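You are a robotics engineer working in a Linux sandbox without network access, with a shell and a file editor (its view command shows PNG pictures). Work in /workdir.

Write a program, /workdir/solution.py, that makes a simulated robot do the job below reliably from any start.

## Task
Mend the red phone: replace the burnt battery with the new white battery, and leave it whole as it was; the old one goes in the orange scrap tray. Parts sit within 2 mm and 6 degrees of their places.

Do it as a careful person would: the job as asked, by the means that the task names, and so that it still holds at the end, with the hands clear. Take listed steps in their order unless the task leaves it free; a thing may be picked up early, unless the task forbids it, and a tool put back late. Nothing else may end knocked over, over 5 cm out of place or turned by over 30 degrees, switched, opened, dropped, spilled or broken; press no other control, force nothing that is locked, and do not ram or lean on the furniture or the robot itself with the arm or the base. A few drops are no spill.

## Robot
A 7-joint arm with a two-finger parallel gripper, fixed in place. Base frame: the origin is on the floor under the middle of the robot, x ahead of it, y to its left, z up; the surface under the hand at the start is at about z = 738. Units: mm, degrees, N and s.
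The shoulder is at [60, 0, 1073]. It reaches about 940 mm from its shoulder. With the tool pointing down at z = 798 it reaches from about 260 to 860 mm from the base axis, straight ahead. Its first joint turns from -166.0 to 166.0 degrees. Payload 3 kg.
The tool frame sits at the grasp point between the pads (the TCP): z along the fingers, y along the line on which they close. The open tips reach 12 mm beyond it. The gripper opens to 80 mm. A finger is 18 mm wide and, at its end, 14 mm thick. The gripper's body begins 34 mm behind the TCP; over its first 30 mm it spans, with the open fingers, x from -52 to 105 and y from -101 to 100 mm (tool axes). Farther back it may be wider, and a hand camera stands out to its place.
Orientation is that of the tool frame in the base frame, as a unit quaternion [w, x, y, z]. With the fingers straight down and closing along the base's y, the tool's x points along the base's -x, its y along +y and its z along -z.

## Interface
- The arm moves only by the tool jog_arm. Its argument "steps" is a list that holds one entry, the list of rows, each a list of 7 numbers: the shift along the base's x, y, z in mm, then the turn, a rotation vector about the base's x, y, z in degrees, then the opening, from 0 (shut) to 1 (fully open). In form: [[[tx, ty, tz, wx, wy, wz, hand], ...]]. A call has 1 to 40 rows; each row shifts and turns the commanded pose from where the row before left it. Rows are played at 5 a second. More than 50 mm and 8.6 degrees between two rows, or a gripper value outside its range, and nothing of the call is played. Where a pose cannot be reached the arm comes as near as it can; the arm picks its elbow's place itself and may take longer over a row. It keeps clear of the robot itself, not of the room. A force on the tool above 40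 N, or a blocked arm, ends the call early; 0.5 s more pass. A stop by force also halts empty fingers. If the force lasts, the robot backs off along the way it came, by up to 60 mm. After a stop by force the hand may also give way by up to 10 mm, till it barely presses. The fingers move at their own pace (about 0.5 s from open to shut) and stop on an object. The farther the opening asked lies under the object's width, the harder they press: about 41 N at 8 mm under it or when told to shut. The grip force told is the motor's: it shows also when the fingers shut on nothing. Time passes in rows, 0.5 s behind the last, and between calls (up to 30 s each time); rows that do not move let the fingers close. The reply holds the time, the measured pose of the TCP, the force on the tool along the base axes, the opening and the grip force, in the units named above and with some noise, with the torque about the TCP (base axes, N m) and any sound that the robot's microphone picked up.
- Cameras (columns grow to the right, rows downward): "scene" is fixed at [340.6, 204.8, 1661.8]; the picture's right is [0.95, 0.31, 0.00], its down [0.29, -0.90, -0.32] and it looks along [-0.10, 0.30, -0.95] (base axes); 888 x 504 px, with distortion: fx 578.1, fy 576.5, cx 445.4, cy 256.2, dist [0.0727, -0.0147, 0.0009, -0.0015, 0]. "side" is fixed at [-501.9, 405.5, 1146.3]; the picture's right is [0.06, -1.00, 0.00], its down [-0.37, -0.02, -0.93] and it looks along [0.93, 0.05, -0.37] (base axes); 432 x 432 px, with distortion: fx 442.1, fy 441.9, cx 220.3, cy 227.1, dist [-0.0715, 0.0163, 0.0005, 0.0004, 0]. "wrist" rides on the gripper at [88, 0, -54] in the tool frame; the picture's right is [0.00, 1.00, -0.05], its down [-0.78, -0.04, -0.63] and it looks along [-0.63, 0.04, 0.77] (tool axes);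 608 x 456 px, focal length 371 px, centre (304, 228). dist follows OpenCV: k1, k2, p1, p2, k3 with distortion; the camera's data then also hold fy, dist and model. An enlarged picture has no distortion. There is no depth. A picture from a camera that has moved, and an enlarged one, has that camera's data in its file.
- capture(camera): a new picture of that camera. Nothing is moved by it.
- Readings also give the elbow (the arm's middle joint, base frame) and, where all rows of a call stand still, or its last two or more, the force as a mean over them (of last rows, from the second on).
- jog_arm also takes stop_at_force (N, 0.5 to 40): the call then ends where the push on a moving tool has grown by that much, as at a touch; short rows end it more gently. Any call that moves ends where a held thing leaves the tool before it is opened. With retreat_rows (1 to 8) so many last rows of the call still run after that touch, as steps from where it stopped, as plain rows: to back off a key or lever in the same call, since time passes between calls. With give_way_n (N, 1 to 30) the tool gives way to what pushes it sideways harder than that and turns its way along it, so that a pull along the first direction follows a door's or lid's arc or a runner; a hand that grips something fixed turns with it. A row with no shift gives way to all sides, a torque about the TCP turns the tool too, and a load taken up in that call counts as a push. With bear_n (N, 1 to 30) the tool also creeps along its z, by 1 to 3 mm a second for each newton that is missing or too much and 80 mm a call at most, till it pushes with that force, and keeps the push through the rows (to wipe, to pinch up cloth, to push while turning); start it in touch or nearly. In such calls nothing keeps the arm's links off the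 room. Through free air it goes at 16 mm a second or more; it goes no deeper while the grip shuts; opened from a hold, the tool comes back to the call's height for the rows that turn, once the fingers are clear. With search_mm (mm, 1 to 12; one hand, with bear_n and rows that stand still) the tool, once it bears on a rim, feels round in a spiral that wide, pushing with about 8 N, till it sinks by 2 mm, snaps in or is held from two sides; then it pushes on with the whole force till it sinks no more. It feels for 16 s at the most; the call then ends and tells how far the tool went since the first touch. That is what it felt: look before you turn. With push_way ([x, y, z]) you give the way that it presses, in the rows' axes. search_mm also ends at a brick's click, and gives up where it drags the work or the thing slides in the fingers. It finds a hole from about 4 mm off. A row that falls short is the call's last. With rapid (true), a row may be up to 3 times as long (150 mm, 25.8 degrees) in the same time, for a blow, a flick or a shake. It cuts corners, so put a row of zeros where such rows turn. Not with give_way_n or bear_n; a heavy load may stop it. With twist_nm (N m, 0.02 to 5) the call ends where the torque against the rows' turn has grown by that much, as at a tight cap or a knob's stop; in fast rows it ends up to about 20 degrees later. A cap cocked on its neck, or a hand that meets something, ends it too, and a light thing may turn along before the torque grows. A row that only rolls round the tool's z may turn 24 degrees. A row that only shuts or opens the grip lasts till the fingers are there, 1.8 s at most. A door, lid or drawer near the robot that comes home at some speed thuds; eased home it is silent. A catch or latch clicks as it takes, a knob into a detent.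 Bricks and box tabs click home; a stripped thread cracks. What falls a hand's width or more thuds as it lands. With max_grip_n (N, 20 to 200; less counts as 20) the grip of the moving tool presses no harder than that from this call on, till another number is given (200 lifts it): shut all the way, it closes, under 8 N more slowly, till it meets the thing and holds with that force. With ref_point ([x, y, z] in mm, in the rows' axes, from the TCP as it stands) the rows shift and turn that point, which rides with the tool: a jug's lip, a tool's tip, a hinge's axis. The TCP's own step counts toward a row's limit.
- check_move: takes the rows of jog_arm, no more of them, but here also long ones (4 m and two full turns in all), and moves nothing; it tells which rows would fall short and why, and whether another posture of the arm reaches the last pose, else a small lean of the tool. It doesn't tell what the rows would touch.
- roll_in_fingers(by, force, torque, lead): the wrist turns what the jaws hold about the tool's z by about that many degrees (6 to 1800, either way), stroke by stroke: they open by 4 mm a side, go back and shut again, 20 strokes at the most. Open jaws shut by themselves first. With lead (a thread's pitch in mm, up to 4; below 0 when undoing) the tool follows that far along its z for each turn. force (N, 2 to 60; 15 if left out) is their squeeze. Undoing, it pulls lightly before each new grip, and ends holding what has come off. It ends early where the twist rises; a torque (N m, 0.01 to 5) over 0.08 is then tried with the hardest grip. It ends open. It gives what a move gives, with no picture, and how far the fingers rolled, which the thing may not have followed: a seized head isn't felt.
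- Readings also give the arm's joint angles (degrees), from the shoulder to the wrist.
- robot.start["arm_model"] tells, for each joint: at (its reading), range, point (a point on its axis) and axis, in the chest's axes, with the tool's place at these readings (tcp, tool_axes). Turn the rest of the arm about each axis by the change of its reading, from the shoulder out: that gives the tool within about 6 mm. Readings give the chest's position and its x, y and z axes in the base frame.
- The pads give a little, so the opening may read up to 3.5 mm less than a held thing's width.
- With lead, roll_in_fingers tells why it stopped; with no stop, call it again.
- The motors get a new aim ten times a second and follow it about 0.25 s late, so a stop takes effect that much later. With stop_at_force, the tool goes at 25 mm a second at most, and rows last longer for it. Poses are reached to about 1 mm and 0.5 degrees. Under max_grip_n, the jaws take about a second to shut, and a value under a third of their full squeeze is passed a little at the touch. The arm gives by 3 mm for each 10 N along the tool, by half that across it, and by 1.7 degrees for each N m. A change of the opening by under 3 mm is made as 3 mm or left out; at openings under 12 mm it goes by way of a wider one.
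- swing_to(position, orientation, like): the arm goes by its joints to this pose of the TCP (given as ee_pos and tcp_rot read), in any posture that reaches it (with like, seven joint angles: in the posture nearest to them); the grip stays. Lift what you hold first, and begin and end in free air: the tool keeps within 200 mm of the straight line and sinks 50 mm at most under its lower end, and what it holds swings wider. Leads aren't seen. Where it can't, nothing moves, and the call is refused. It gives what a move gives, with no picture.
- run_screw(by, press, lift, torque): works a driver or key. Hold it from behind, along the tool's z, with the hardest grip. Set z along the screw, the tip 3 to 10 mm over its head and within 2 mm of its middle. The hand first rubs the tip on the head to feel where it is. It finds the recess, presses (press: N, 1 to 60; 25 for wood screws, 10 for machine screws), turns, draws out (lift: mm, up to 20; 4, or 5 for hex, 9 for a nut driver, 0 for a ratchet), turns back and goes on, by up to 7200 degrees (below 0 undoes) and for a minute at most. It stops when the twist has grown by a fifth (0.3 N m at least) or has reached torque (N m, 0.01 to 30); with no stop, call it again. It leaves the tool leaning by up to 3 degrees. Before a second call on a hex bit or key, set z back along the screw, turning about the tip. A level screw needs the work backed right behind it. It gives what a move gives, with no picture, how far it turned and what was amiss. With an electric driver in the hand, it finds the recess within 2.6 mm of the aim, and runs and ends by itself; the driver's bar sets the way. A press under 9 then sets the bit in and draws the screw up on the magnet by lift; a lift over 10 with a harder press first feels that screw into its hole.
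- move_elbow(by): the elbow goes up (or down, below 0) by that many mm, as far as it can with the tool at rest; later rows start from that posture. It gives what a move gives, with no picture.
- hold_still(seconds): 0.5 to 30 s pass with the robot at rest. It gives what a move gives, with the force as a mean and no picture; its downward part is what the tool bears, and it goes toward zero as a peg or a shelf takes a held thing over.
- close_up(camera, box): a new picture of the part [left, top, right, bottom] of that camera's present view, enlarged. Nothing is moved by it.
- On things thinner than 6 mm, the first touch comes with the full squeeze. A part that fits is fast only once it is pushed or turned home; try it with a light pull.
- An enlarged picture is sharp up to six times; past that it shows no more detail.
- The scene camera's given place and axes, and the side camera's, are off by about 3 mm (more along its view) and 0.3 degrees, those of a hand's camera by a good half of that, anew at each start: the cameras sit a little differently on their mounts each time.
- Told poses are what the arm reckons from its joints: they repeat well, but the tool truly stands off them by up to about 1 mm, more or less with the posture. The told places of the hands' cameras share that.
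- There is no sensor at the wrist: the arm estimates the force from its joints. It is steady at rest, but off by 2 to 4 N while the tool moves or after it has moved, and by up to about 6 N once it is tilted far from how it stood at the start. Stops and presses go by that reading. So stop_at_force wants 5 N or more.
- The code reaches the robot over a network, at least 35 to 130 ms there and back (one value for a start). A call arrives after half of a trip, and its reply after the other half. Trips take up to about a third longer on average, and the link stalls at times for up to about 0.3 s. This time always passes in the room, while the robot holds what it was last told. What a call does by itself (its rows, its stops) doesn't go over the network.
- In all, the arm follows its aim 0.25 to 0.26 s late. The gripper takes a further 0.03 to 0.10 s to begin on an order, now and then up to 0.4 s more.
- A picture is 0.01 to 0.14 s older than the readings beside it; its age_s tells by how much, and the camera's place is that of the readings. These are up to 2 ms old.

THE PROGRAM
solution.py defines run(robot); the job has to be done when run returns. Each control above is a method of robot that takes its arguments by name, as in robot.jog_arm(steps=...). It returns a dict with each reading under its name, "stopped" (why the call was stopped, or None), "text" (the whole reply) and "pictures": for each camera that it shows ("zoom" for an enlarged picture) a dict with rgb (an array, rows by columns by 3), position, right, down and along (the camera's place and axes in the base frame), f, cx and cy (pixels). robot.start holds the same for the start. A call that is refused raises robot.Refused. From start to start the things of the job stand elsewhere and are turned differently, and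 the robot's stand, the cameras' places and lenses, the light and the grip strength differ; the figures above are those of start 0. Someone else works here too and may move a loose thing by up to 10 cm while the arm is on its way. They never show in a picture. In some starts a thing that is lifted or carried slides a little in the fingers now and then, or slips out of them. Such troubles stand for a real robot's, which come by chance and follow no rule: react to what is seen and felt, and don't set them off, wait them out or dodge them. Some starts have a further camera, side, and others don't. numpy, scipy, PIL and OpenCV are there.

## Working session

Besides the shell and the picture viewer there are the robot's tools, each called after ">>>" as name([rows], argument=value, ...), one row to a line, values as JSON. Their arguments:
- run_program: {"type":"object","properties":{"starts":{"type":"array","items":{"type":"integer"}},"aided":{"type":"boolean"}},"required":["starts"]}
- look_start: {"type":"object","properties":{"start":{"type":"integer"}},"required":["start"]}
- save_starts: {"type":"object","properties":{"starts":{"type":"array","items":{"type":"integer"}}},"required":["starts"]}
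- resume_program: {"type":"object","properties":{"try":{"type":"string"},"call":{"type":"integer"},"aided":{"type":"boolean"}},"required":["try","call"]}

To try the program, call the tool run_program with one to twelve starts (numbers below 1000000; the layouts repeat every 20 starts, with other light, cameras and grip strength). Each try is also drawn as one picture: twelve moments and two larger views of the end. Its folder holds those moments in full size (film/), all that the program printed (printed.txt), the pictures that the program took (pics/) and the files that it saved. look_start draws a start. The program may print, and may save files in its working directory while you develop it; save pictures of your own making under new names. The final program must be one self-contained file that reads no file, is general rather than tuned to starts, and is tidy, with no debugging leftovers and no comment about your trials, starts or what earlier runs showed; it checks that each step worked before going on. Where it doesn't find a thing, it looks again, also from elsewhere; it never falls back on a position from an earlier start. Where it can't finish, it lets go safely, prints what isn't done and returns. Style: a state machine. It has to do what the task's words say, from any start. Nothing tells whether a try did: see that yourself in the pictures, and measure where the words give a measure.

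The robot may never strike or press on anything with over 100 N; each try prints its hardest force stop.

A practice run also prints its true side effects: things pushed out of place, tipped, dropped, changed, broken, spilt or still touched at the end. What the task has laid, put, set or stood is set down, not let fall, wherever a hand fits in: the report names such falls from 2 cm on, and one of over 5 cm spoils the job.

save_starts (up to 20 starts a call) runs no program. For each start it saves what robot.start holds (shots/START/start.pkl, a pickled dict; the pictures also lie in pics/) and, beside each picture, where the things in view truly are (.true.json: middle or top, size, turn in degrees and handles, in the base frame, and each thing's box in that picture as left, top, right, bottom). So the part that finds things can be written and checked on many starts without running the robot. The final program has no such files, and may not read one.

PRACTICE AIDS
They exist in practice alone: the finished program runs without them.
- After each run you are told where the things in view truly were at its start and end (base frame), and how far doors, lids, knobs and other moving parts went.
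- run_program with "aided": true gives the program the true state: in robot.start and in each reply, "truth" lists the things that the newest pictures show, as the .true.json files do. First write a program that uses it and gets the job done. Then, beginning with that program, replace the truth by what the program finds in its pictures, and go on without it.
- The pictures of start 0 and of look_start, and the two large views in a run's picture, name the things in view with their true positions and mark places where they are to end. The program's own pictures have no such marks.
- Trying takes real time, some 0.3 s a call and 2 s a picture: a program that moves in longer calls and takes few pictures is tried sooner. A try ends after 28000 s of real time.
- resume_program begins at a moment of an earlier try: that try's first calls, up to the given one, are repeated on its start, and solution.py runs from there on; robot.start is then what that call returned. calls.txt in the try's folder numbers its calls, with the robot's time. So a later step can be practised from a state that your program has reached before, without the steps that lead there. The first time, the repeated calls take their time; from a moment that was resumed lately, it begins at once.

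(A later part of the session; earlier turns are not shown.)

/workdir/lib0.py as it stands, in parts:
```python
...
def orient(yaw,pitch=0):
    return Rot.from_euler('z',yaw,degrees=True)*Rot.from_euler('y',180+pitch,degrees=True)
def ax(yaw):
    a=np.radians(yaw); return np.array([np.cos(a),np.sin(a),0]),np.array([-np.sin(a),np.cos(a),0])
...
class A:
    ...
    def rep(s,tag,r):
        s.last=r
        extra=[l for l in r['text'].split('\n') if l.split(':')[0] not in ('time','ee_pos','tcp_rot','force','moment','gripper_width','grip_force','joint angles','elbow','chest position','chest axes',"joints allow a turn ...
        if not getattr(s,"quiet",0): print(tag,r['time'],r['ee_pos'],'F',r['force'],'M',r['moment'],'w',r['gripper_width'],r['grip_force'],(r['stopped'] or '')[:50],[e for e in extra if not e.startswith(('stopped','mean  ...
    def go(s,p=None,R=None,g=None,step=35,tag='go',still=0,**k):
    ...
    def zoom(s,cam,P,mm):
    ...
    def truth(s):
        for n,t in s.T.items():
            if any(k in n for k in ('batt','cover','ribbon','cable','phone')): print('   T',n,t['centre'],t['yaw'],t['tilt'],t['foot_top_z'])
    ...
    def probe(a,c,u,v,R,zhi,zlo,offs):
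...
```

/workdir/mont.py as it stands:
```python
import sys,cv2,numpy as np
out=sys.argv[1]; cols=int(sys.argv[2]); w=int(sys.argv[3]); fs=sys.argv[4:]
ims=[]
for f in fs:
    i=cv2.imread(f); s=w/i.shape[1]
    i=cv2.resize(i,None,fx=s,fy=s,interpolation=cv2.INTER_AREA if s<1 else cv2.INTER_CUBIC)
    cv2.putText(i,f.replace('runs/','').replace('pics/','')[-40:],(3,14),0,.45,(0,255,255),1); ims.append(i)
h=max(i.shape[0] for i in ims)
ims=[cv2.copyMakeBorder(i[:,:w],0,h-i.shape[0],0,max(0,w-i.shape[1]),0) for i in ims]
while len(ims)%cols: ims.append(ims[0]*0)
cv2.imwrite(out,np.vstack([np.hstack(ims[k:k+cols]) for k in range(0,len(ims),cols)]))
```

>>> resume_program(try="010_start0", call=184, aided=true)

```text
start 0: the program ran to its end; ended at 245 s after 47 calls; force stops 0; side effects: ph battery is still touched; picture: runs/011_start0/film.png
truly, at the start (base frame, mm): white battery middle [88.0, 589.0, 751.0], turned 123.0 degrees; red back cover middle [272.0, 558.0, 766.0], turned -39.0 degrees; scrap top [388.0, 396.0, 742.0], turned -40.0 degrees; green parts mat middle [130.0, 639.0, 743.0], turned -40.0 degrees; red buzzer motor middle [-62.0, 711.0, 752.0], turned -21.0 degrees; camera module middle [-22.0, 770.0, 752.0], turned -21.0 degrees; orange scrap tray middle [388.0, 396.0, 752.0], turned -40.0 degrees; gold aerial block middle [28.0, 832.0, 751.0], turned -21.0 degrees
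truly, at the end (base frame, mm): white battery middle [275.0, 556.0, 770.0], turned -39.0 degrees; orange ribbon link middle [53.0, 547.0, 743.0], turned -39.0 degrees; black inner cover middle [156.0, 670.0, 746.0], turned -39.0 degrees; red back cover middle [201.0, 723.0, 747.0], turned -39.0 degrees; burnt battery middle [391.0, 400.0, 744.0], turned -38.0 degrees; scrap top [393.0, 401.0, 742.0], turned -39.0 degrees; green parts mat middle [130.0, 639.0, 743.0], turned -40.0 degrees; orange scrap tray middle [393.0, 401.0, 752.0], turned -39.0 degrees; leaflet middle [472.0, 769.0, 867.0], turned -29.0 degrees; camera module middle [-22.0, 770.0, 752.0], turned -21.0 degrees; gold aerial block middle [28.0, 832.0, 751.0], turned -21.0 degrees; red buzzer motor middle [-62.0, 711.0, 752.0], turned -21.0 degrees; blue parts mat middle [-47.0, 821.0, 743.0], turned -21.0 degrees; narrow blue board middle [38.0, 909.0, 750.0], turned -21.0 degrees; square shield can middle [-30.0, 855.0, 750.0], turned -21.0 degrees; white headphone jack middle [-135.0, 739.0, 752.0], turned -21.0 degrees
(0, 0, 0) [ -0.7   0.1 782.5] -> [ -0.8   0.3 776.2] yaw 0.4 [0.5, 1.3, 4.5] 38.0 None
(1, 0, 0) [  1.2   0.2 781.8] -> [  0.5   0.8 777.9] yaw 0.4 [-1.1, -2.4, 9.5] 38.0 None
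(2, 0, 0) [  1.5  -0.2 781.9] -> [  1.    0.3 777.8] yaw 0.4 [-1.1, 0.3, 9.4] 38.0 None
(3, 0, 0) [  3.7   0.3 781.3] -> [  2.8   0.5 777.5] yaw 0.4 [-0.7, -2.3, 9.7] 38.0 None
(-1, 0, 0) [ -1.4   0.  781.4] -> [ -1.1   0.4 776.9] yaw 0.4 [-0.7, -2.4, 7.5] 38.0 None
(-2, 0, 0) [ -2.2   0.  781.1] -> [ -2.3   0.8 777.5] yaw 0.4 [-0.1, -2.4, 7.7] 38.0 None
(0, 1, 0) [ -0.5   1.  781.2] -> [ -0.8   0.3 776.8] yaw 0.4 [-2.5, -3.6, 8.2] 38.0 None
(0, 2, 0) [ -0.3   2.3 781.6] -> [ -0.6   2.8 777.7] yaw 0.4 [-1.2, -1.6, 8.6] 38.0 None
(0, -1, 0) [ -0.7  -0.8 781. ] -> [ -0.5  -0.2 775.7] yaw 0.5 [-1.0, 1.8, 3.4] 38.0 None
(0, -2, 0) [ -0.8  -1.8 781.3] -> [ -0.4  -1.5 777.4] yaw 0.4 [-0.5, -2.5, 9.5] 38.0 None
(0, 0, 2) [ -0.2  -0.2 780.7] -> [ -0.8   0.2 777.1] yaw 2.0 [-1.6, -3.8, 8.9] 38.0 None
(0, 0, -2) [ -0.3   0.1 780.4] -> [ -0.7   0.2 777. ] yaw -1.2 [-1.1, -3.8, 8.4] 38.0 None
(0, 0, 4) [ -0.4  -0.2 780.3] -> [ -0.6   0.9 777.4] yaw 4.1 [0.0, 1.1, 7.4] 38.0 None
(0, 0, 0) [ -0.5  -0.2 780.6] -> [ -0.5   0.2 775.4] yaw 0.5 [-1.6, -2.4, 7.8] 38.0 None
(0, 0, 0) [ -0.7   0.2 780.7] -> [ -0.7   0.2 775.1] yaw 0.4 [-3.2, -5.4, 18.4] 38.0 None
   T white battery [275.0, 556.0, 770.0] -39.0 0 [768.0, 773.0]
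   T orange ribbon link [53.0, 547.0, 743.0] -39.0 0 [742.0, 745.0]
   T black inner cover [156.0, 670.0, 746.0] -39.0 0 [742.0, 749.0]
   T red back cover [201.0, 723.0, 747.0] -39.0 0 [742.0, 752.0]
   T burnt battery [391.0, 400.0, 744.0] -38.0 0 [742.0, 747.0]
   T white headphone jack [-135.0, 739.0, 752.0] -21.0 0 [749.0, 755.0]
```

```bash
cd /workdir; 
cat lib0.py > solution.py; cat >> solution.py <<'E'
def run(robot):
    a=A(robot); a.g=0
    c=np.array([275,556,0.]); u,v=ax(-39); R=orient(-39); a.p=c+Z*783; a.R=R
    a.go(c+Z*773,step=1,still=2)
    a.go(g=50/80)
    a.go(c+Z*800,g=19/80)
    a.go(c+Z*783)
    a.go(c+Z*775,step=1,still=2,tag='press')
    a.go(c+Z*800)
    k=np.array([82.5,522.6,0])
    a.go(k+Z*800)
    a.go(k+Z*756)
    a.go(g=0,max_grip_n=30,tag='grip',still=2)
    a.go(k+Z*800)
    c=c+u*37.5
    a.go(c+Z*800)
    a.go(c+Z*784)
    a.zoom('wrist',c+Z*770-u*30,130)
    a.probe(c,u,v,R,784,778.5,[(1,0,0),(2,0,0),(-1,0,0),(-2,0,0),(0,1,0),(0,2,0),(0,-1,0),(0,-2,0),(0,0,1),(0,0,-1),(0,0,2),(0,0,0)])
    a.go(c+Z*779,step=1)
    for i in range(5): a.go(a.p-Z*1.5,tag='press',still=2)
    a.zoom('wrist',c+Z*770-u*30,130)
    a.zoom('side',c+Z*770-u*38,100)
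    a.truth()
E
```

```text
(no output)
```

>>> resume_program(try="010_start0", call=184, aided=true)

```text
start 0: the program ran to its end; ended at 242 s after 60 calls; force stops 0; side effects: none; picture: runs/012_start0/film.png
truly, at the start (base frame, mm): white battery middle [88.0, 589.0, 751.0], turned 123.0 degrees; red back cover middle [272.0, 558.0, 766.0], turned -39.0 degrees; scrap top [388.0, 396.0, 742.0], turned -40.0 degrees; green parts mat middle [130.0, 639.0, 743.0], turned -40.0 degrees; red buzzer motor middle [-62.0, 711.0, 752.0], turned -21.0 degrees; camera module middle [-22.0, 770.0, 752.0], turned -21.0 degrees; orange scrap tray middle [388.0, 396.0, 752.0], turned -40.0 degrees; gold aerial block middle [28.0, 832.0, 751.0], turned -21.0 degrees
truly, at the end (base frame, mm): white battery middle [275.0, 556.0, 765.0], turned -39.0 degrees; orange ribbon link middle [51.0, 546.0, 743.0], turned -38.0 degrees; black inner cover middle [156.0, 670.0, 746.0], turned -39.0 degrees; red back cover middle [201.0, 723.0, 747.0], turned -39.0 degrees; burnt battery middle [391.0, 400.0, 744.0], turned -38.0 degrees; scrap top [393.0, 401.0, 742.0], turned -39.0 degrees; orange scrap tray middle [393.0, 401.0, 752.0], turned -39.0 degrees; green parts mat middle [130.0, 639.0, 743.0], turned -40.0 degrees; leaflet middle [472.0, 769.0, 867.0], turned -29.0 degrees; camera module middle [-22.0, 770.0, 752.0], turned -21.0 degrees; gold aerial block middle [28.0, 832.0, 751.0], turned -21.0 degrees; red buzzer motor middle [-62.0, 711.0, 752.0], turned -21.0 degrees
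0.3, -0.7, 2.1] M [-0.01, -0.23, -0.12] w 0.0 5.5  [] cmd [ 82.5 522.6 756. ]
go 182.3 [82.3, 522.3, 800.6] F [0.8, 1.0, -1.0] M [-0.19, -0.08, -0.09] w 0.0 5.7  [] cmd [ 82.5 522.6 800. ]
go 184.3 [304.1, 533.1, 800.8] F [0.1, 0.6, -0.6] M [-0.17, -0.15, -0.08] w 0.0 5.4  [] cmd [304.14 532.4  800.  ]
go 185.0 [304.0, 532.7, 784.5] F [0.9, 0.2, -0.5] M [-0.02, -0.02, 0.05] w 0.0 5.8  [] cmd [304.14 532.4  784.  ]
(1, 0, 0) [  1.    0.2 784.9] -> [  0.7  -0.2 779.7] yaw 0.2 [1.0, 0.0, -0.8] 0.0 None
(2, 0, 0) [  2.3   0.3 785.2] -> [  1.8   0.3 779.8] yaw 0.2 [-0.5, -0.5, 0.1] 0.0 None
(-1, 0, 0) [ -1.2   0.1 784.9] -> [ -0.7   0.1 779.7] yaw 0.2 [-0.2, -0.6, -0.5] 0.0 None
(-2, 0, 0) [ -2.6  -0.  785.1] -> [ -2.   -0.  780.2] yaw 0.2 [0.3, -0.1, 0.1] 0.0 None
(0, 1, 0) [ -0.3   1.3 785.3] -> [ -0.1   1.  779.8] yaw 0.2 [0.7, 0.3, -0.1] 0.0 None
(0, 2, 0) [  0.1   1.2 785.2] -> [ -0.3   1.9 780. ] yaw 0.2 [0.7, 1.2, -0.5] 0.0 None
(0, -1, 0) [  0.1  -1.  784.9] -> [  0.2  -1.1 780.1] yaw 0.2 [0.2, 0.7, -0.5] 0.0 None
(0, -2, 0) [ -0.5  -1.4 784.8] -> [ -0.1  -1.7 779.2] yaw 0.2 [0.8, 0.6, 0.3] 0.0 None
(0, 0, 1) [ -0.5  -0.  784.9] -> [  0.    0.4 779.7] yaw 1.2 [-0.4, 0.7, -0.3] 0.0 None
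(0, 0, -1) [  0.3   0.5 785.2] -> [  0.2   0.  779.2] yaw -0.5 [0.0, 0.5, 0.8] 0.0 None
(0, 0, 2) [ -0.3   0.  785.1] -> [ -0.5  -0.2 780. ] yaw 2.4 [-0.2, -0.2, 0.6] 0.0 None
(0, 0, 0) [ -0.2   0.1 785.4] -> [ -0.1   0.5 779.7] yaw 0.5 [-0.4, -0.2, 0.2] 0.0 None
go 236.0 [303.5, 532.6, 780.2] F [0.3, -0.4, 0.5] M [0.11, -0.12, 0.11] w 0.0 5.7  [] cmd [304.14 532.4  779.  ]
press 237.1 [304.3, 533.1, 779.1] F [0.1, -0.3, 0.1] M [0.01, -0.17, 0.02] w 0.0 6.1  [] cmd [304.14 532.4  777.5 ]
press 238.3 [304.3, 533.1, 779.1] F [-0.7, -2.4, 4.8] M [0.03, -0.15, 0.04] w 0.0 5.0  [] cmd [304.14 532.4  776.  ]
press 239.4 [304.3, 533.1, 779.1] F [-1.0, -3.2, 7.1] M [0.03, -0.15, 0.02] w 0.0 5.9  [] cmd [304.14 532.4  774.5 ]
press 240.6 [304.3, 533.1, 779.1] F [-2.0, -5.2, 11.6] M [0.04, -0.14, 0.03] w 0.0 5.8  [] cmd [304.14 532.4  773.  ]
press 241.8 [304.3, 533.1, 779.1] F [-2.5, -6.1, 13.9] M [0.02, -0.16, 0.03] w 0.0 5.4  [] cmd [304.14 532.4  771.5 ]
   T white battery [275.0, 556.0, 765.0] -39.0 0 [762.0, 767.0]
   T orange ribbon link [51.0, 546.0, 743.0] -38.0 0 [742.0, 745.0]
   T black inner cover [156.0, 670.0, 746.0] -39.0 0 [742.0, 749.0]
   T red back cover [201.0, 723.0, 747.0] -39.0 0 [742.0, 752.0]
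   T burnt battery [391.0, 400.0, 744.0] -38.0 0 [742.0, 747.0]
```

```bash
cd /workdir; P=runs/012_start0/pics; head -14 runs/012_start0/printed.txt | cut -c1-120; python3 mont.py pics/a.png 3 600 $(ls $P/*zoom.png | tail -3)
```

```text
go 170.0 [274.4, 556.6, 776.2] F [0.2, 0.3, 5.4] M [-0.07, -0.19, 0.07] w 38.0 24.4  [] cmd [275. 556. 773.]
go 171.4 [274.3, 556.5, 776.2] F [0.3, 0.7, 0.9] M [0.0, -0.21, 0.11] w 50.0 0.1  [] cmd [275. 556. 773.]
go 172.7 [274.6, 556.5, 801.1] F [-0.2, 1.7, -0.8] M [-0.23, -0.21, -0.09] w 19.0 0.1  [] cmd [275. 556. 800.]
go 173.4 [274.5, 556.6, 784.1] F [0.1, 1.2, -1.0] M [-0.12, -0.29, -0.12] w 19.0 0.0  [] cmd [275. 556. 783.]
press 176.2 [274.4, 556.8, 779.6] F [-1.4, 1.5, 5.9] M [-0.04, -0.23, -0.01] w 18.8 0.0  [] cmd [275. 556. 775.]
go 177.1 [274.6, 556.0, 801.2] F [0.7, 0.9, -0.8] M [-0.08, -0.15, -0.17] w 19.0 0.2  [] cmd [275. 556. 800.]
go 178.8 [82.6, 522.1, 800.8] F [1.5, 0.7, -0.4] M [0.02, 0.04, 0.04] w 19.0 0.1  [] cmd [ 82.5 522.6 800. ]
go 179.8 [82.3, 522.7, 757.2] F [-0.6, 0.0, -0.4] M [-0.03, -0.25, -0.09] w 19.0 0.0  [] cmd [ 82.5 522.6 756. ]
grip 181.3 [82.4, 522.8, 757.5] F [-0.3, -0.7, 2.1] M [-0.01, -0.23, -0.12] w 0.0 5.5  [] cmd [ 82.5 522.6 756. ]
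go 182.3 [82.3, 522.3, 800.6] F [0.8, 1.0, -1.0] M [-0.19, -0.08, -0.09] w 0.0 5.7  [] cmd [ 82.5 522.6 800. ]
go 184.3 [304.1, 533.1, 800.8] F [0.1, 0.6, -0.6] M [-0.17, -0.15, -0.08] w 0.0 5.4  [] cmd [304.14 532.4  800.  ]
go 185.0 [304.0, 532.7, 784.5] F [0.9, 0.2, -0.5] M [-0.02, -0.02, 0.05] w 0.0 5.8  [] cmd [304.14 532.4  784.  ]
(1, 0, 0) [  1.    0.2 784.9] -> [  0.7  -0.2 779.7] yaw 0.2 [1.0, 0.0, -0.8] 0.0 None
(2, 0, 0) [  2.3   0.3 785.2] -> [  1.8   0.3 779.8] yaw 0.2 [-0.5, -0.5, 0.1] 0.0 None
```

View /workdir/pics/a.png

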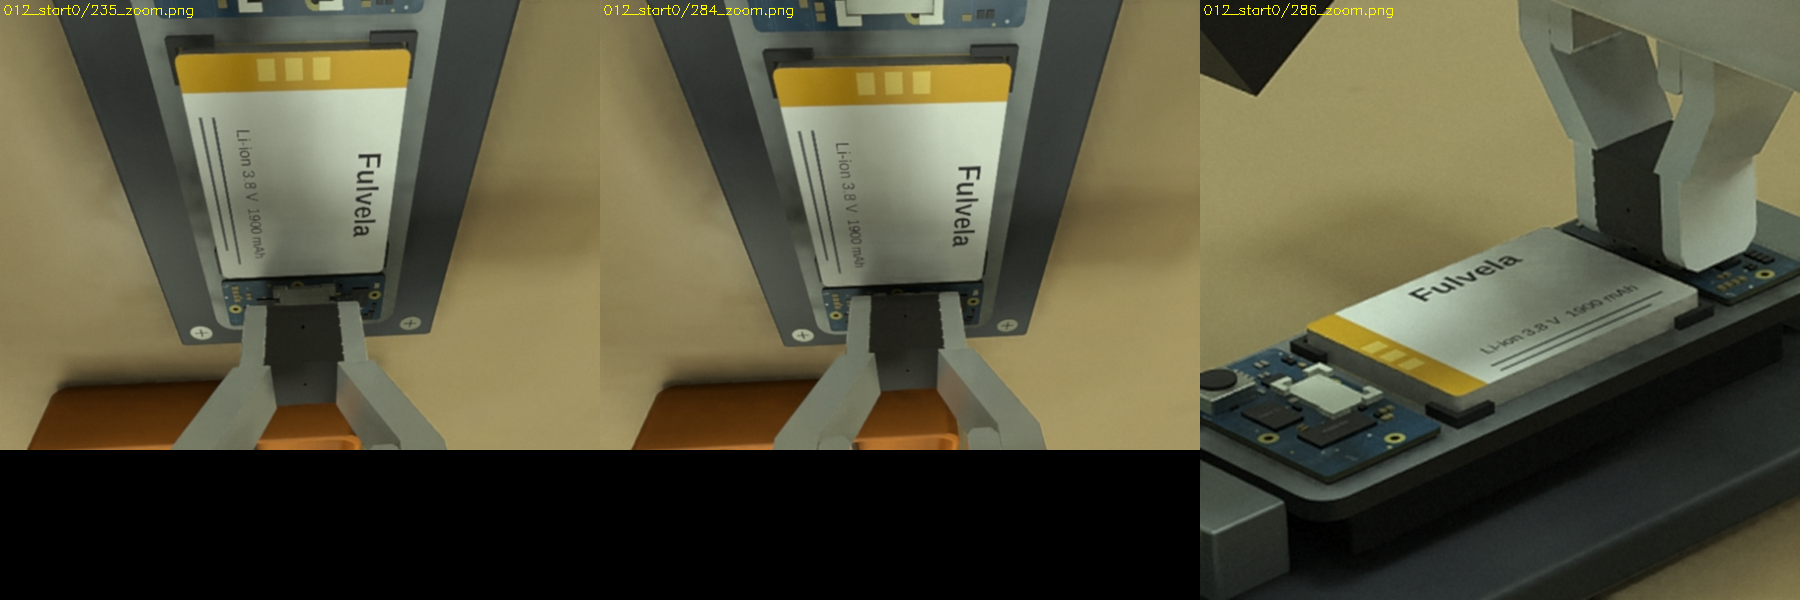

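```bash
cd /workdir; sed -n 185,194p runs/012_start0/calls.txt | tr '\n' ';'
cat >> lib0.py <<'E'
    def toz(a,lo,hi):
        for i in range(8):
            z=a.last['ee_pos'][2]
            if lo<=z<=hi: break
            a.go(a.p+Z*np.clip((lo+hi)/2-z,-3,3)*.8,tag='toz')
E
cat lib0.py > solution.py; cat >> solution.py <<'E'
def run(robot):
    a=A(robot); a.g=19/80
    c=np.array([275,556,0.]); u,v=ax(-39); R=orient(-39);  a.R=R
    k=np.array([82.5,522.6,0]); a.p=k+Z*800.9
    for dz in (0,.2,.4,.6,.8,1.0):
        r=robot.swing_to(position=list(k+Z*(795+dz)+[dz,0,0]),orientation=list(np.roll(R.as_quat(),1))); print(dz,r['ee_pos'],r['time'])
    a.p=k+Z*796+[1,0,0]
    a.go(k+Z*756.5)
    a.toz(755.2,756.1)
    a.go(g=0,max_grip_n=30,tag='grip',still=2)
    a.go(k+Z*800)
    c=c+u*37.5
    a.go(c+Z*800)
    a.go(c+Z*784)
    a.zoom('wrist',c+Z*770-u*30,130)
    a.probe(c,u,v,R,784,778,[(1,0,0),(2,0,0),(-1,0,0),(-2,0,0),(0,1,0),(0,2,0),(0,-1,0),(0,-2,0),(0,0,1),(0,0,-1),(0,0,2),(0,0,0)])
    a.go(c+Z*779,step=1)
    for i in range(5): a.go(a.p-Z*1.5,tag='press',still=2)
    a.zoom('wrist',c+Z*770-u*30,130)
    a.zoom('side',c+Z*770-u*38,100)
    a.truth()
E
```

```text
185 170.0 s jog_arm;186 171.4 s jog_arm;187 172.7 s jog_arm;188 173.4 s jog_arm;189 176.2 s jog_arm;190 177.1 s jog_arm;191 178.8 s jog_arm;192 179.8 s jog_arm;193 181.3 s jog_arm;194 182.3 s jog_arm;
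```

>>> resume_program(try="012_start0", call=191, aided=true)

```text
start 0: the program ran to its end; ended at 252 s after 60 calls; force stops 0; side effects: ph flex is still touched; picture: runs/013_start0/film.png
truly, at the start (base frame, mm): white battery middle [88.0, 589.0, 751.0], turned 123.0 degrees; red back cover middle [272.0, 558.0, 766.0], turned -39.0 degrees; scrap top [388.0, 396.0, 742.0], turned -40.0 degrees; green parts mat middle [130.0, 639.0, 743.0], turned -40.0 degrees; red buzzer motor middle [-62.0, 711.0, 752.0], turned -21.0 degrees; camera module middle [-22.0, 770.0, 752.0], turned -21.0 degrees; orange scrap tray middle [388.0, 396.0, 752.0], turned -40.0 degrees; gold aerial block middle [28.0, 832.0, 751.0], turned -21.0 degrees
truly, at the end (base frame, mm): white battery middle [275.0, 556.0, 765.0], turned -39.0 degrees; orange ribbon link middle [275.0, 557.0, 769.0], turned -39.0 degrees; black inner cover middle [156.0, 670.0, 746.0], turned -39.0 degrees; red back cover middle [201.0, 723.0, 747.0], turned -39.0 degrees; burnt battery middle [391.0, 400.0, 744.0], turned -38.0 degrees; scrap top [393.0, 401.0, 742.0], turned -39.0 degrees; orange scrap tray middle [393.0, 401.0, 752.0], turned -39.0 degrees; green parts mat middle [130.0, 639.0, 743.0], turned -40.0 degrees; leaflet middle [472.0, 769.0, 867.0], turned -29.0 degrees; camera module middle [-22.0, 770.0, 752.0], turned -21.0 degrees; gold aerial block middle [28.0, 832.0, 751.0], turned -21.0 degrees; red buzzer motor middle [-62.0, 711.0, 752.0], turned -21.0 degrees
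.1] M [0.02, -0.13, -0.14] w 12.0 25.3  [] cmd [ 82.5 522.6 800. ]
go 189.6 [304.7, 532.7, 800.5] F [-0.3, 0.5, -1.1] M [-0.18, -0.33, -0.07] w 12.0 24.7  [] cmd [304.14 532.4  800.  ]
go 190.4 [304.0, 532.8, 784.0] F [0.6, 1.4, -0.1] M [-0.23, -0.14, -0.03] w 12.0 25.1  [] cmd [304.14 532.4  784.  ]
(1, 0, 0) [  1.3   0.3 784. ] -> [  0.8   0.7 779.4] yaw -0.0 [0.0, 0.1, 4.1] 12.0 None
(2, 0, 0) [  2.1   0.7 784. ] -> [  1.8   0.3 779.3] yaw -0.0 [-1.4, 2.9, 3.5] 12.0 None
(-1, 0, 0) [ -0.8   0.3 783.1] -> [  0.2   0.7 779.2] yaw -0.0 [3.0, -1.8, 4.3] 12.0 None
(-2, 0, 0) [ -2.    0.  782.7] -> [ -1.9   0.2 779.5] yaw -0.0 [-0.3, -1.0, 7.2] 12.0 None
(0, 1, 0) [  0.1   1.2 782.9] -> [  0.4   0.9 779.2] yaw -0.0 [-1.5, -1.7, 6.9] 12.0 None
(0, 2, 0) [  0.3   1.9 782.9] -> [  0.6   1.8 779.7] yaw 0.1 [-1.2, -2.4, 7.5] 12.0 None
(0, -1, 0) [  0.   -0.2 782.3] -> [  0.2  -0.2 779. ] yaw -0.0 [2.5, 0.1, 6.9] 12.0 None
(0, -2, 0) [  0.4  -2.1 781.7] -> [  0.4  -1.6 779.7] yaw -0.0 [-1.3, -1.8, 9.4] 12.0 None
(0, 0, 1) [  0.9   0.1 781.1] -> [  0.5   0.7 779.1] yaw 1.1 [-1.2, -3.0, 9.5] 12.0 None
(0, 0, -1) [  0.2  -0.1 781.1] -> [  0.3  -0.1 779.2] yaw -0.9 [-1.6, -2.7, 10.4] 12.0 None
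(0, 0, 2) [  0.2   0.2 780.7] -> [  0.4   0.6 779.1] yaw 2.0 [-0.4, -2.7, 9.9] 12.0 None
(0, 0, 0) [  0.2   0.8 780.3] -> [  0.2   0.4 778.9] yaw 0.1 [-0.7, -4.0, 12.1] 12.0 None
go 246.2 [304.9, 532.9, 779.1] F [-0.5, -1.9, 7.7] M [-0.13, -0.08, -0.02] w 12.0 24.7  [] cmd [304.14 532.4  779.  ]
press 247.4 [305.0, 533.0, 779.1] F [-1.1, -3.5, 12.2] M [-0.14, -0.07, 0.0] w 12.0 25.1  [] cmd [304.14 532.4  777.5 ]
press 248.6 [305.0, 533.0, 779.1] F [-1.5, -4.5, 14.6] M [-0.15, -0.07, 0.0] w 12.0 24.8  [] cmd [304.14 532.4  776.  ]
press 249.7 [305.0, 533.0, 779.1] F [-2.3, -6.1, 19.2] M [-0.2, -0.07, 0.0] w 12.0 24.8  [] cmd [304.14 532.4  774.5 ]
press 251.0 [305.0, 533.1, 779.1] F [-2.7, -6.9, 21.4] M [-0.21, -0.06, 0.01] w 12.0 24.9  [] cmd [304.14 532.4  773.  ]
press 252.1 [305.0, 533.1, 779.1] F [-3.6, -8.8, 26.0] M [-0.24, -0.04, 0.01] w 12.0 24.7  [] cmd [304.14 532.4  771.5 ]
   T white battery [275.0, 556.0, 765.0] -39.0 0 [762.0, 767.0]
   T orange ribbon link [275.0, 557.0, 769.0] -39.0 3 [766.0, 773.0]
   T black inner cover [156.0, 670.0, 746.0] -39.0 0 [742.0, 749.0]
   T red back cover [201.0, 723.0, 747.0] -39.0 0 [742.0, 752.0]
   T burnt battery [391.0, 400.0, 744.0] -38.0 0 [742.0, 747.0]
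   T white headphone jack [-135.0, 739.0, 752.0] -21.0 0 [749.0, 755.0]
```

```bash
cd /workdir; P=runs/013_start0/pics; head -11 runs/013_start0/printed.txt | cut -c1-120; python3 mont.py pics/a.png 3 600 $(ls $P/*zoom.png | tail -3)
```

```text
0 [81.9, 522.4, 794.8] 179.6
0.2 [82.3, 522.3, 794.8] 180.4
0.4 [82.8, 522.8, 795.4] 181.2
0.6 [83.1, 522.7, 795.2] 182.0
0.8 [83.2, 522.7, 795.3] 182.8
1.0 [83.4, 522.8, 796.4] 183.6
go 184.6 [82.8, 522.5, 756.5] F [0.2, 0.7, -0.2] M [-0.04, -0.2, 0.05] w 19.0 0.1  [] cmd [ 82.5 522.6 756.5]
toz 185.3 [82.7, 522.4, 755.6] F [0.3, 0.4, -0.1] M [-0.05, -0.16, 0.03] w 19.0 0.1  [] cmd [ 82.5  522.6  755.82]
grip 186.7 [82.7, 522.4, 755.6] F [0.4, 0.3, -0.1] M [-0.06, -0.15, 0.05] w 12.0 24.4  [] cmd [ 82.5  522.6  755.82]
go 187.7 [82.6, 521.7, 799.8] F [0.1, -0.1, -0.1] M [0.02, -0.13, -0.14] w 12.0 25.3  [] cmd [ 82.5 522.6 800. ]
go 189.6 [304.7, 532.7, 800.5] F [-0.3, 0.5, -1.1] M [-0.18, -0.33, -0.07] w 12.0 24.7  [] cmd [304.14 532.4  800.  ]
```

View /workdir/pics/a.png

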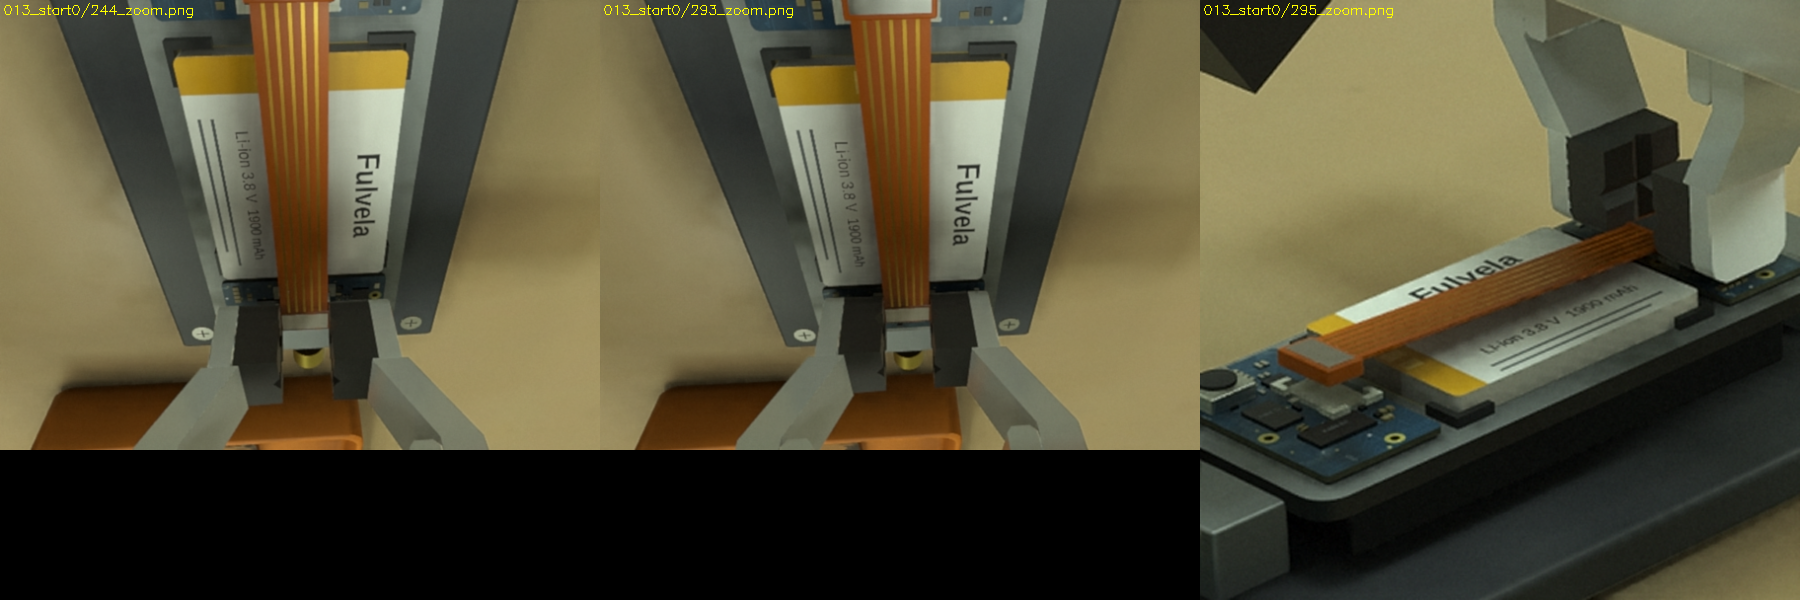

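```bash
cd /workdir; tail -1 runs/013_start0/calls.txt
cat lib0.py > solution.py; cat >> solution.py <<'E'
def run(robot):
    a=A(robot); a.g=0
    c=np.array([275,556,0.]); u,v=ax(-39); R=orient(-39);  a.R=R
    a.p=c+u*37.5+Z*771.5
    a.go(a.p+Z*10)
    a.go(g=19/80)
    a.go(c+Z*800)
    for i in range(3): a.go(still=4)
    a.zoom('wrist',c+Z*768,130)
    a.zoom('side',c+Z*770,100)
    a.truth()
    a.go(c+Z*790,g=0)
    a.toz(782,783)
    for i in range(8): a.go(a.p-Z*1.,tag='press',still=2)
    a.go(c+Z*800)
    a.zoom('side',c+Z*770,100)
    a.truth()
E
```

```text
251 252.4 s close_up
```

>>> resume_program(try="013_start0", call=251, aided=true)

```text
start 0: the program ran to its end; ended at 275 s after 25 calls; force stops 1, the hardest at 48 N; side effects: none; picture: runs/014_start0/film.png
truly, at the start (base frame, mm): white battery middle [88.0, 589.0, 751.0], turned 123.0 degrees; red back cover middle [272.0, 558.0, 766.0], turned -39.0 degrees; scrap top [388.0, 396.0, 742.0], turned -40.0 degrees; green parts mat middle [130.0, 639.0, 743.0], turned -40.0 degrees; red buzzer motor middle [-62.0, 711.0, 752.0], turned -21.0 degrees; camera module middle [-22.0, 770.0, 752.0], turned -21.0 degrees; orange scrap tray middle [388.0, 396.0, 752.0], turned -40.0 degrees; gold aerial block middle [28.0, 832.0, 751.0], turned -21.0 degrees
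truly, at the end (base frame, mm): white battery middle [275.0, 556.0, 765.0], turned -39.0 degrees; orange ribbon link middle [275.0, 556.0, 767.0], turned -38.0 degrees; black inner cover middle [156.0, 670.0, 746.0], turned -39.0 degrees; red back cover middle [201.0, 723.0, 747.0], turned -39.0 degrees; burnt battery middle [391.0, 400.0, 744.0], turned -38.0 degrees; scrap top [393.0, 401.0, 742.0], turned -39.0 degrees; green parts mat middle [130.0, 639.0, 743.0], turned -40.0 degrees; orange scrap tray middle [393.0, 401.0, 752.0], turned -39.0 degrees; leaflet middle [472.0, 769.0, 867.0], turned -29.0 degrees; camera module middle [-22.0, 770.0, 752.0], turned -21.0 degrees; gold aerial block middle [28.0, 832.0, 751.0], turned -21.0 degrees; red buzzer motor middle [-62.0, 711.0, 752.0], turned -21.0 degrees; blue parts mat middle [-47.0, 821.0, 743.0], turned -21.0 degrees; narrow blue board middle [38.0, 909.0, 750.0], turned -21.0 degrees; square shield can middle [-30.0, 855.0, 750.0], turned -21.0 degrees
] -38.0 0 [742.0, 747.0]
go 261.4 [275.9, 556.0, 789.9] F [0.7, -0.3, -0.4] M [0.09, -0.02, -0.09] w 0.0 8.3  ['stops so far: 1, the hardest at 48 N'] cmd [275. 556. 790.]
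toz 262.2 [275.6, 556.1, 787.6] F [0.5, -0.2, 0.0] M [0.08, -0.1, 0.05] w 0.0 8.7  ['stops so far: 1, the hardest at 48 N'] cmd [275.  556.  787.6]
toz 263.0 [275.8, 556.0, 785.6] F [0.0, 0.2, 0.3] M [0.0, -0.12, 0.07] w 0.0 8.6  ['stops so far: 1, the hardest at 48 N'] cmd [275.  556.  785.2]
toz 263.7 [275.7, 556.1, 783.4] F [0.0, 0.7, 0.4] M [-0.04, -0.11, 0.1] w 0.0 8.2  ['stops so far: 1, the hardest at 48 N'] cmd [275.  556.  782.8]
toz 264.5 [275.6, 556.2, 782.5] F [-0.2, 0.4, 0.9] M [0.03, -0.16, 0.13] w 0.0 8.2  ['stops so far: 1, the hardest at 48 N'] cmd [275.   556.   782.08]
press 265.6 [275.6, 556.2, 782.3] F [-0.1, 0.6, 2.8] M [0.01, -0.16, 0.13] w 0.0 8.6  ['stops so far: 1, the hardest at 48 N'] cmd [275.   556.   781.08]
press 266.8 [275.6, 556.3, 782.2] F [-0.5, -0.3, 5.0] M [0.02, -0.13, 0.14] w 0.0 8.4  ['stops so far: 1, the hardest at 48 N'] cmd [275.   556.   780.08]
press 268.0 [275.6, 556.5, 782.1] F [-0.8, -1.4, 7.2] M [0.02, -0.11, 0.13] w 0.0 8.4  ['stops so far: 1, the hardest at 48 N'] cmd [275.   556.   779.08]
press 269.1 [275.5, 556.3, 781.4] F [-1.1, -2.4, 8.8] M [0.03, -0.14, 0.12] w 0.0 8.2  ['heard: snap', 'stops so far: 1, the hardest at 48 N'] cmd [275.   556.   778.08]
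press 270.3 [275.5, 556.3, 781.3] F [-1.3, -2.7, 9.5] M [0.03, -0.15, 0.12] w 0.0 8.3  ['stops so far: 1, the hardest at 48 N'] cmd [275.   556.   777.08]
press 271.5 [275.7, 556.2, 781.2] F [-1.3, -4.2, 11.2] M [0.06, -0.09, 0.15] w 0.0 9.1  ['stops so far: 1, the hardest at 48 N'] cmd [275.   556.   776.08]
press 272.6 [275.7, 556.3, 781.2] F [-1.2, -3.8, 11.9] M [0.08, -0.1, 0.16] w 0.0 8.2  ['stops so far: 1, the hardest at 48 N'] cmd [275.   556.   775.08]
press 273.8 [275.8, 556.3, 781.2] F [-1.7, -4.9, 14.3] M [0.06, -0.09, 0.18] w 0.0 8.6  ['stops so far: 1, the hardest at 48 N'] cmd [275.   556.   774.08]
go 274.5 [275.1, 555.3, 800.2] F [0.4, 0.6, -1.3] M [-0.03, -0.11, -0.03] w 0.0 8.3  ['stops so far: 1, the hardest at 48 N'] cmd [275. 556. 800.]
   T white battery [275.0, 556.0, 765.0] -39.0 0 [762.0, 767.0]
   T orange ribbon link [275.0, 556.0, 767.0] -38.0 0 [765.0, 768.0]
   T black inner cover [156.0, 670.0, 746.0] -39.0 0 [742.0, 749.0]
   T red back cover [201.0, 723.0, 747.0] -39.0 0 [742.0, 752.0]
   T burnt battery [391.0, 400.0, 744.0] -38.0 0 [742.0, 747.0]
```

```bash
cd /workdir; P=runs/014_start0/pics; head -11 runs/014_start0/printed.txt | cut -c1-120; python3 mont.py pics/a.png 3 600 $(ls $P/*zoom.png | tail -3)
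```

```text
go 253.2 [304.7, 532.7, 779.0] F [0.4, -0.7, 3.7] M [-0.09, -0.08, -0.03] w 12.0 24.6  [] cmd [304.14 532.4  781.5 ]
go 254.2 [304.5, 532.9, 778.1] F [0.6, 0.7, 0.8] M [-0.02, -0.14, 0.0] w 19.0 0.0  [] cmd [304.14 532.4  781.5 ]
go 255.2 [299.1, 537.7, 791.7] F [0.6, -0.4, -0.1] M [0.15, -0.1, 0.07] w 19.0 0.0 stopped in row 2: the force on the to
go 256.8 [299.8, 537.6, 791.7] F [0.6, 0.0, 0.0] M [0.02, -0.1, 0.06] w 19.0 0.0  ['stops so far: 1, the hardest at 48 N
go 258.4 [299.8, 537.6, 791.7] F [0.7, 0.0, 0.0] M [0.0, -0.1, 0.06] w 19.0 0.2  ['stops so far: 1, the hardest at 48 N'
go 259.9 [299.8, 537.6, 791.7] F [0.7, 0.0, -0.1] M [0.01, -0.1, 0.07] w 19.0 0.1  ['stops so far: 1, the hardest at 48 
   T white battery [275.0, 556.0, 765.0] -39.0 0 [762.0, 767.0]
   T orange ribbon link [275.0, 556.0, 768.0] -37.0 0 [767.0, 770.0]
   T black inner cover [156.0, 670.0, 746.0] -39.0 0 [742.0, 749.0]
   T red back cover [201.0, 723.0, 747.0] -39.0 0 [742.0, 752.0]
   T burnt battery [391.0, 400.0, 744.0] -38.0 0 [742.0, 747.0]
```

View /workdir/pics/a.png

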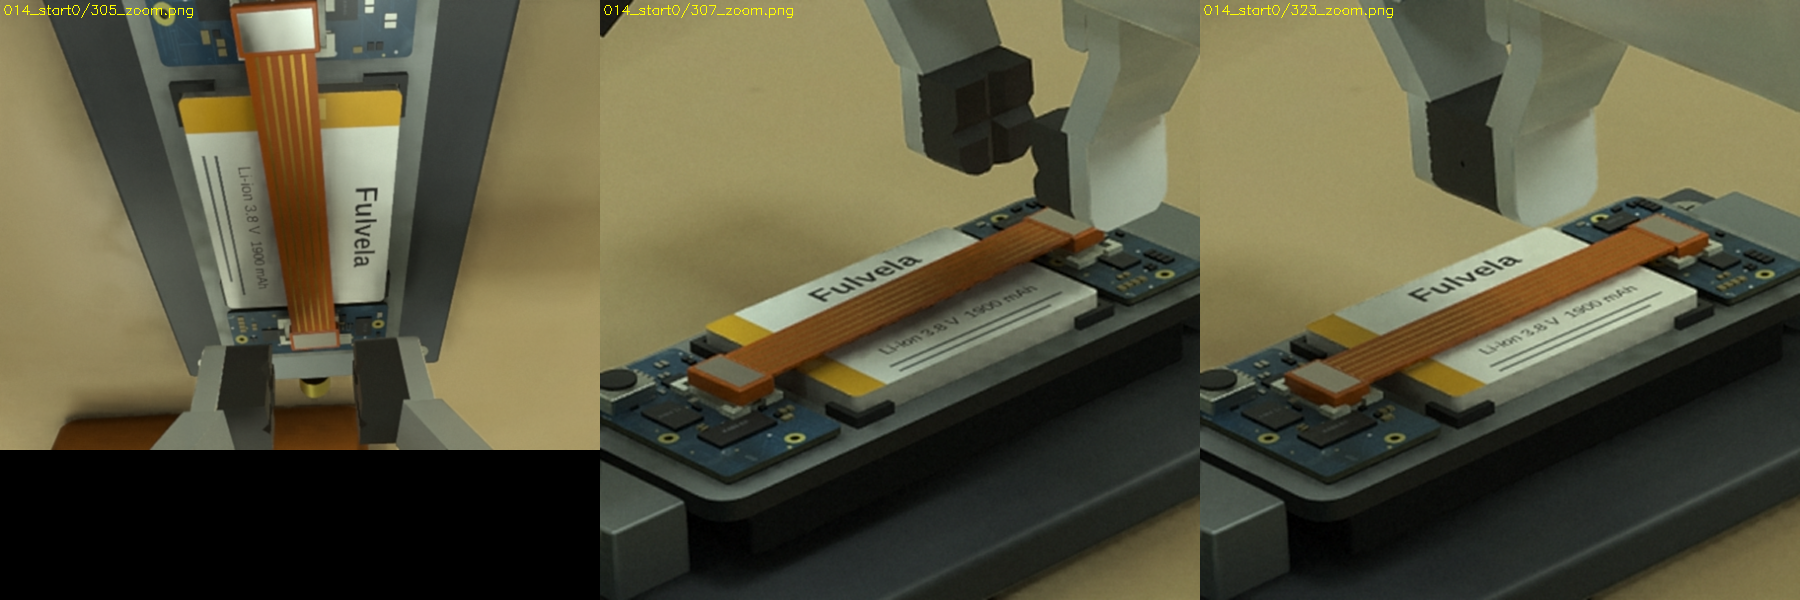

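```bash
cd /workdir; sed -i "s/('stopped','mean force')/('stopped','mean force','stops so')/" lib0.py
cat lib0.py > solution.py; cat >> solution.py <<'E'
def run(robot):
    a=A(robot); a.g=0
    c=np.array([272,558,0.]); u,v=ax(-39); R=orient(-39);  a.R=R
    for k,zp,w,off in (([156,670,0],756.5,54,u*1.5),([201,723,0],756.3,68,v*1.5)):
        k=np.array(k,float)
        a.quiet=True
        a.go(k+Z*800,g=w/80)
        a.go(k+Z*zp,stop_at_force=6)
        a.quiet=False
        a.go(g=0,max_grip_n=30,tag='grip',still=2)
        a.quiet=True
        a.go(k+Z*810)
        a.go(c+off+Z*810)
        a.go(c+off+Z*786)
        for i in range(13):
            r=a.go(a.p-Z*1.5,tag='press',still=2); e=r['ee_pos']-c; print(np.array([e@u,e@v,e[2]]),r['force'],r.get('heard'))
        a.zoom('side',c+Z*765,130)
        a.go(a.p+Z*9)
        a.go(g=(w+6)/80)
        a.go(a.p+Z*40)
        a.zoom('side',c+Z*765,130)
    a.truth()
E
```

```text
(no output)
```

>>> resume_program(try="014_start0", call=276, aided=true)

```text
start 0: the program ran to its end; ended at 330 s after 49 calls; force stops 1, the hardest at 48 N; side effects: none; picture: runs/015_start0/film.png
truly, at the start (base frame, mm): white battery middle [88.0, 589.0, 751.0], turned 123.0 degrees; red back cover middle [272.0, 558.0, 766.0], turned -39.0 degrees; scrap top [388.0, 396.0, 742.0], turned -40.0 degrees; green parts mat middle [130.0, 639.0, 743.0], turned -40.0 degrees; red buzzer motor middle [-62.0, 711.0, 752.0], turned -21.0 degrees; camera module middle [-22.0, 770.0, 752.0], turned -21.0 degrees; orange scrap tray middle [388.0, 396.0, 752.0], turned -40.0 degrees; gold aerial block middle [28.0, 832.0, 751.0], turned -21.0 degrees
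truly, at the end (base frame, mm): white battery middle [275.0, 556.0, 765.0], turned -39.0 degrees; orange ribbon link middle [275.0, 556.0, 767.0], turned -38.0 degrees; black inner cover middle [155.0, 667.0, 746.0], turned -40.0 degrees; red back cover middle [272.0, 558.0, 766.0], turned -39.0 degrees; burnt battery middle [391.0, 400.0, 744.0], turned -38.0 degrees; scrap top [393.0, 401.0, 742.0], turned -39.0 degrees; green parts mat middle [130.0, 639.0, 743.0], turned -40.0 degrees; orange scrap tray middle [393.0, 401.0, 752.0], turned -39.0 degrees; leaflet middle [472.0, 769.0, 867.0], turned -29.0 degrees; camera module middle [-22.0, 770.0, 752.0], turned -21.0 degrees; gold aerial block middle [28.0, 832.0, 751.0], turned -21.0 degrees; red buzzer motor middle [-62.0, 711.0, 752.0], turned -21.0 degrees; blue parts mat middle [-47.0, 821.0, 743.0], turned -21.0 degrees; narrow blue board middle [38.0, 909.0, 750.0], turned -21.0 degrees; square shield can middle [-30.0, 855.0, 750.0], turned -21.0 degrees
grip 280.3 [156.4, 670.7, 761.2] F [1.5, 0.9, -0.3] M [-0.13, -0.02, -0.04] w 45.4 25.1  [] cmd [156.2 671.3 761.2]
[  1.1  -0.4 784.7] [-0.1, -0.6, 0.8] None
[  0.95  -0.38 783.2 ] [0.0, -0.7, 0.9] None
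[  1.03  -0.32 781.3 ] [0.0, -0.5, 1.0] None
[  1.03  -0.32 781.2 ] [-0.1, -0.9, 3.2] None
[  1.11  -0.26 781.1 ] [-0.9, -2.8, 7.7] None
[  1.11  -0.26 781.  ] [-1.4, -3.8, 9.8] None
[  1.13  -0.12 781.  ] [-2.2, -5.6, 14.4] None
[  1.13  -0.12 780.9 ] [-2.5, -6.5, 16.6] None
[  1.14   0.02 780.9 ] [-3.4, -8.4, 21.1] None
[  1.15   0.16 780.9 ] [-3.9, -9.4, 23.3] None
[  1.09   0.24 780.8 ] [-4.1, -10.2, 25.7] None
[  1.11   0.38 780.8 ] [-4.8, -12.4, 29.9] None
[  1.11   0.38 780.8 ] [-5.5, -13.3, 32.3] None
grip 308.2 [200.4, 723.5, 755.9] F [0.4, 0.4, -1.2] M [0.02, -0.13, 0.09] w 54.3 27.4  [] cmd [201.  723.  756.3]
[ -0.11   2.36 784.1 ] [-0.5, 0.0, -0.4] None
[ -0.25   2.37 782.9 ] [-0.2, -0.1, -0.4] None
[ -0.12   2.22 781.4 ] [-0.3, -0.1, -0.5] None
[ -0.42   2.11 780.  ] [-0.1, -0.1, -0.1] None
[ -0.38   1.11 777.4 ] [-1.8, -2.6, -0.6] None
[ -0.3    1.17 775.9 ] [-1.9, -3.4, -0.2] None
[ -0.29   1.31 775.6 ] [-2.4, -4.9, 3.3] None
[ -0.15   1.3  775.5 ] [-3.1, -3.9, 5.2] None
[ -0.35   1.39 775.5 ] [-3.3, -6.4, 7.9] None
[ -0.27   1.45 775.4 ] [-4.0, -6.1, 11.8] None
[ -0.29   1.31 775.6 ] [-3.0, -6.1, 13.4] None
[ -0.33   0.25 774.7 ] [-4.8, -11.4, 17.2] snap
[ -0.33   0.25 774.7 ] [-5.0, -11.9, 19.5] None
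   T white battery [275.0, 556.0, 765.0] -39.0 0 [762.0, 767.0]
   T orange ribbon link [275.0, 556.0, 767.0] -38.0 0 [765.0, 768.0]
   T black inner cover [155.0, 667.0, 746.0] -40.0 0 [742.0, 749.0]
   T red back cover [272.0, 558.0, 766.0] -39.0 0 [761.0, 771.0]
   T burnt battery [391.0, 400.0, 744.0] -38.0 0 [742.0, 747.0]
   T white headphone jack [-135.0, 739.0, 752.0] -21.0 0 [749.0, 755.0]
```

```bash
cd /workdir; P=runs/015_start0/pics; head -3 runs/015_start0/printed.txt | cut -c1-120; python3 mont.py pics/a.png 4 450 $(ls $P/*zoom.png | tail -4)
```

```text
grip 280.3 [156.4, 670.7, 761.2] F [1.5, 0.9, -0.3] M [-0.13, -0.02, -0.04] w 45.4 25.1  [] cmd [156.2 671.3 761.2]
[  1.1  -0.4 784.7] [-0.1, -0.6, 0.8] None
[  0.95  -0.38 783.2 ] [0.0, -0.7, 0.9] None
```

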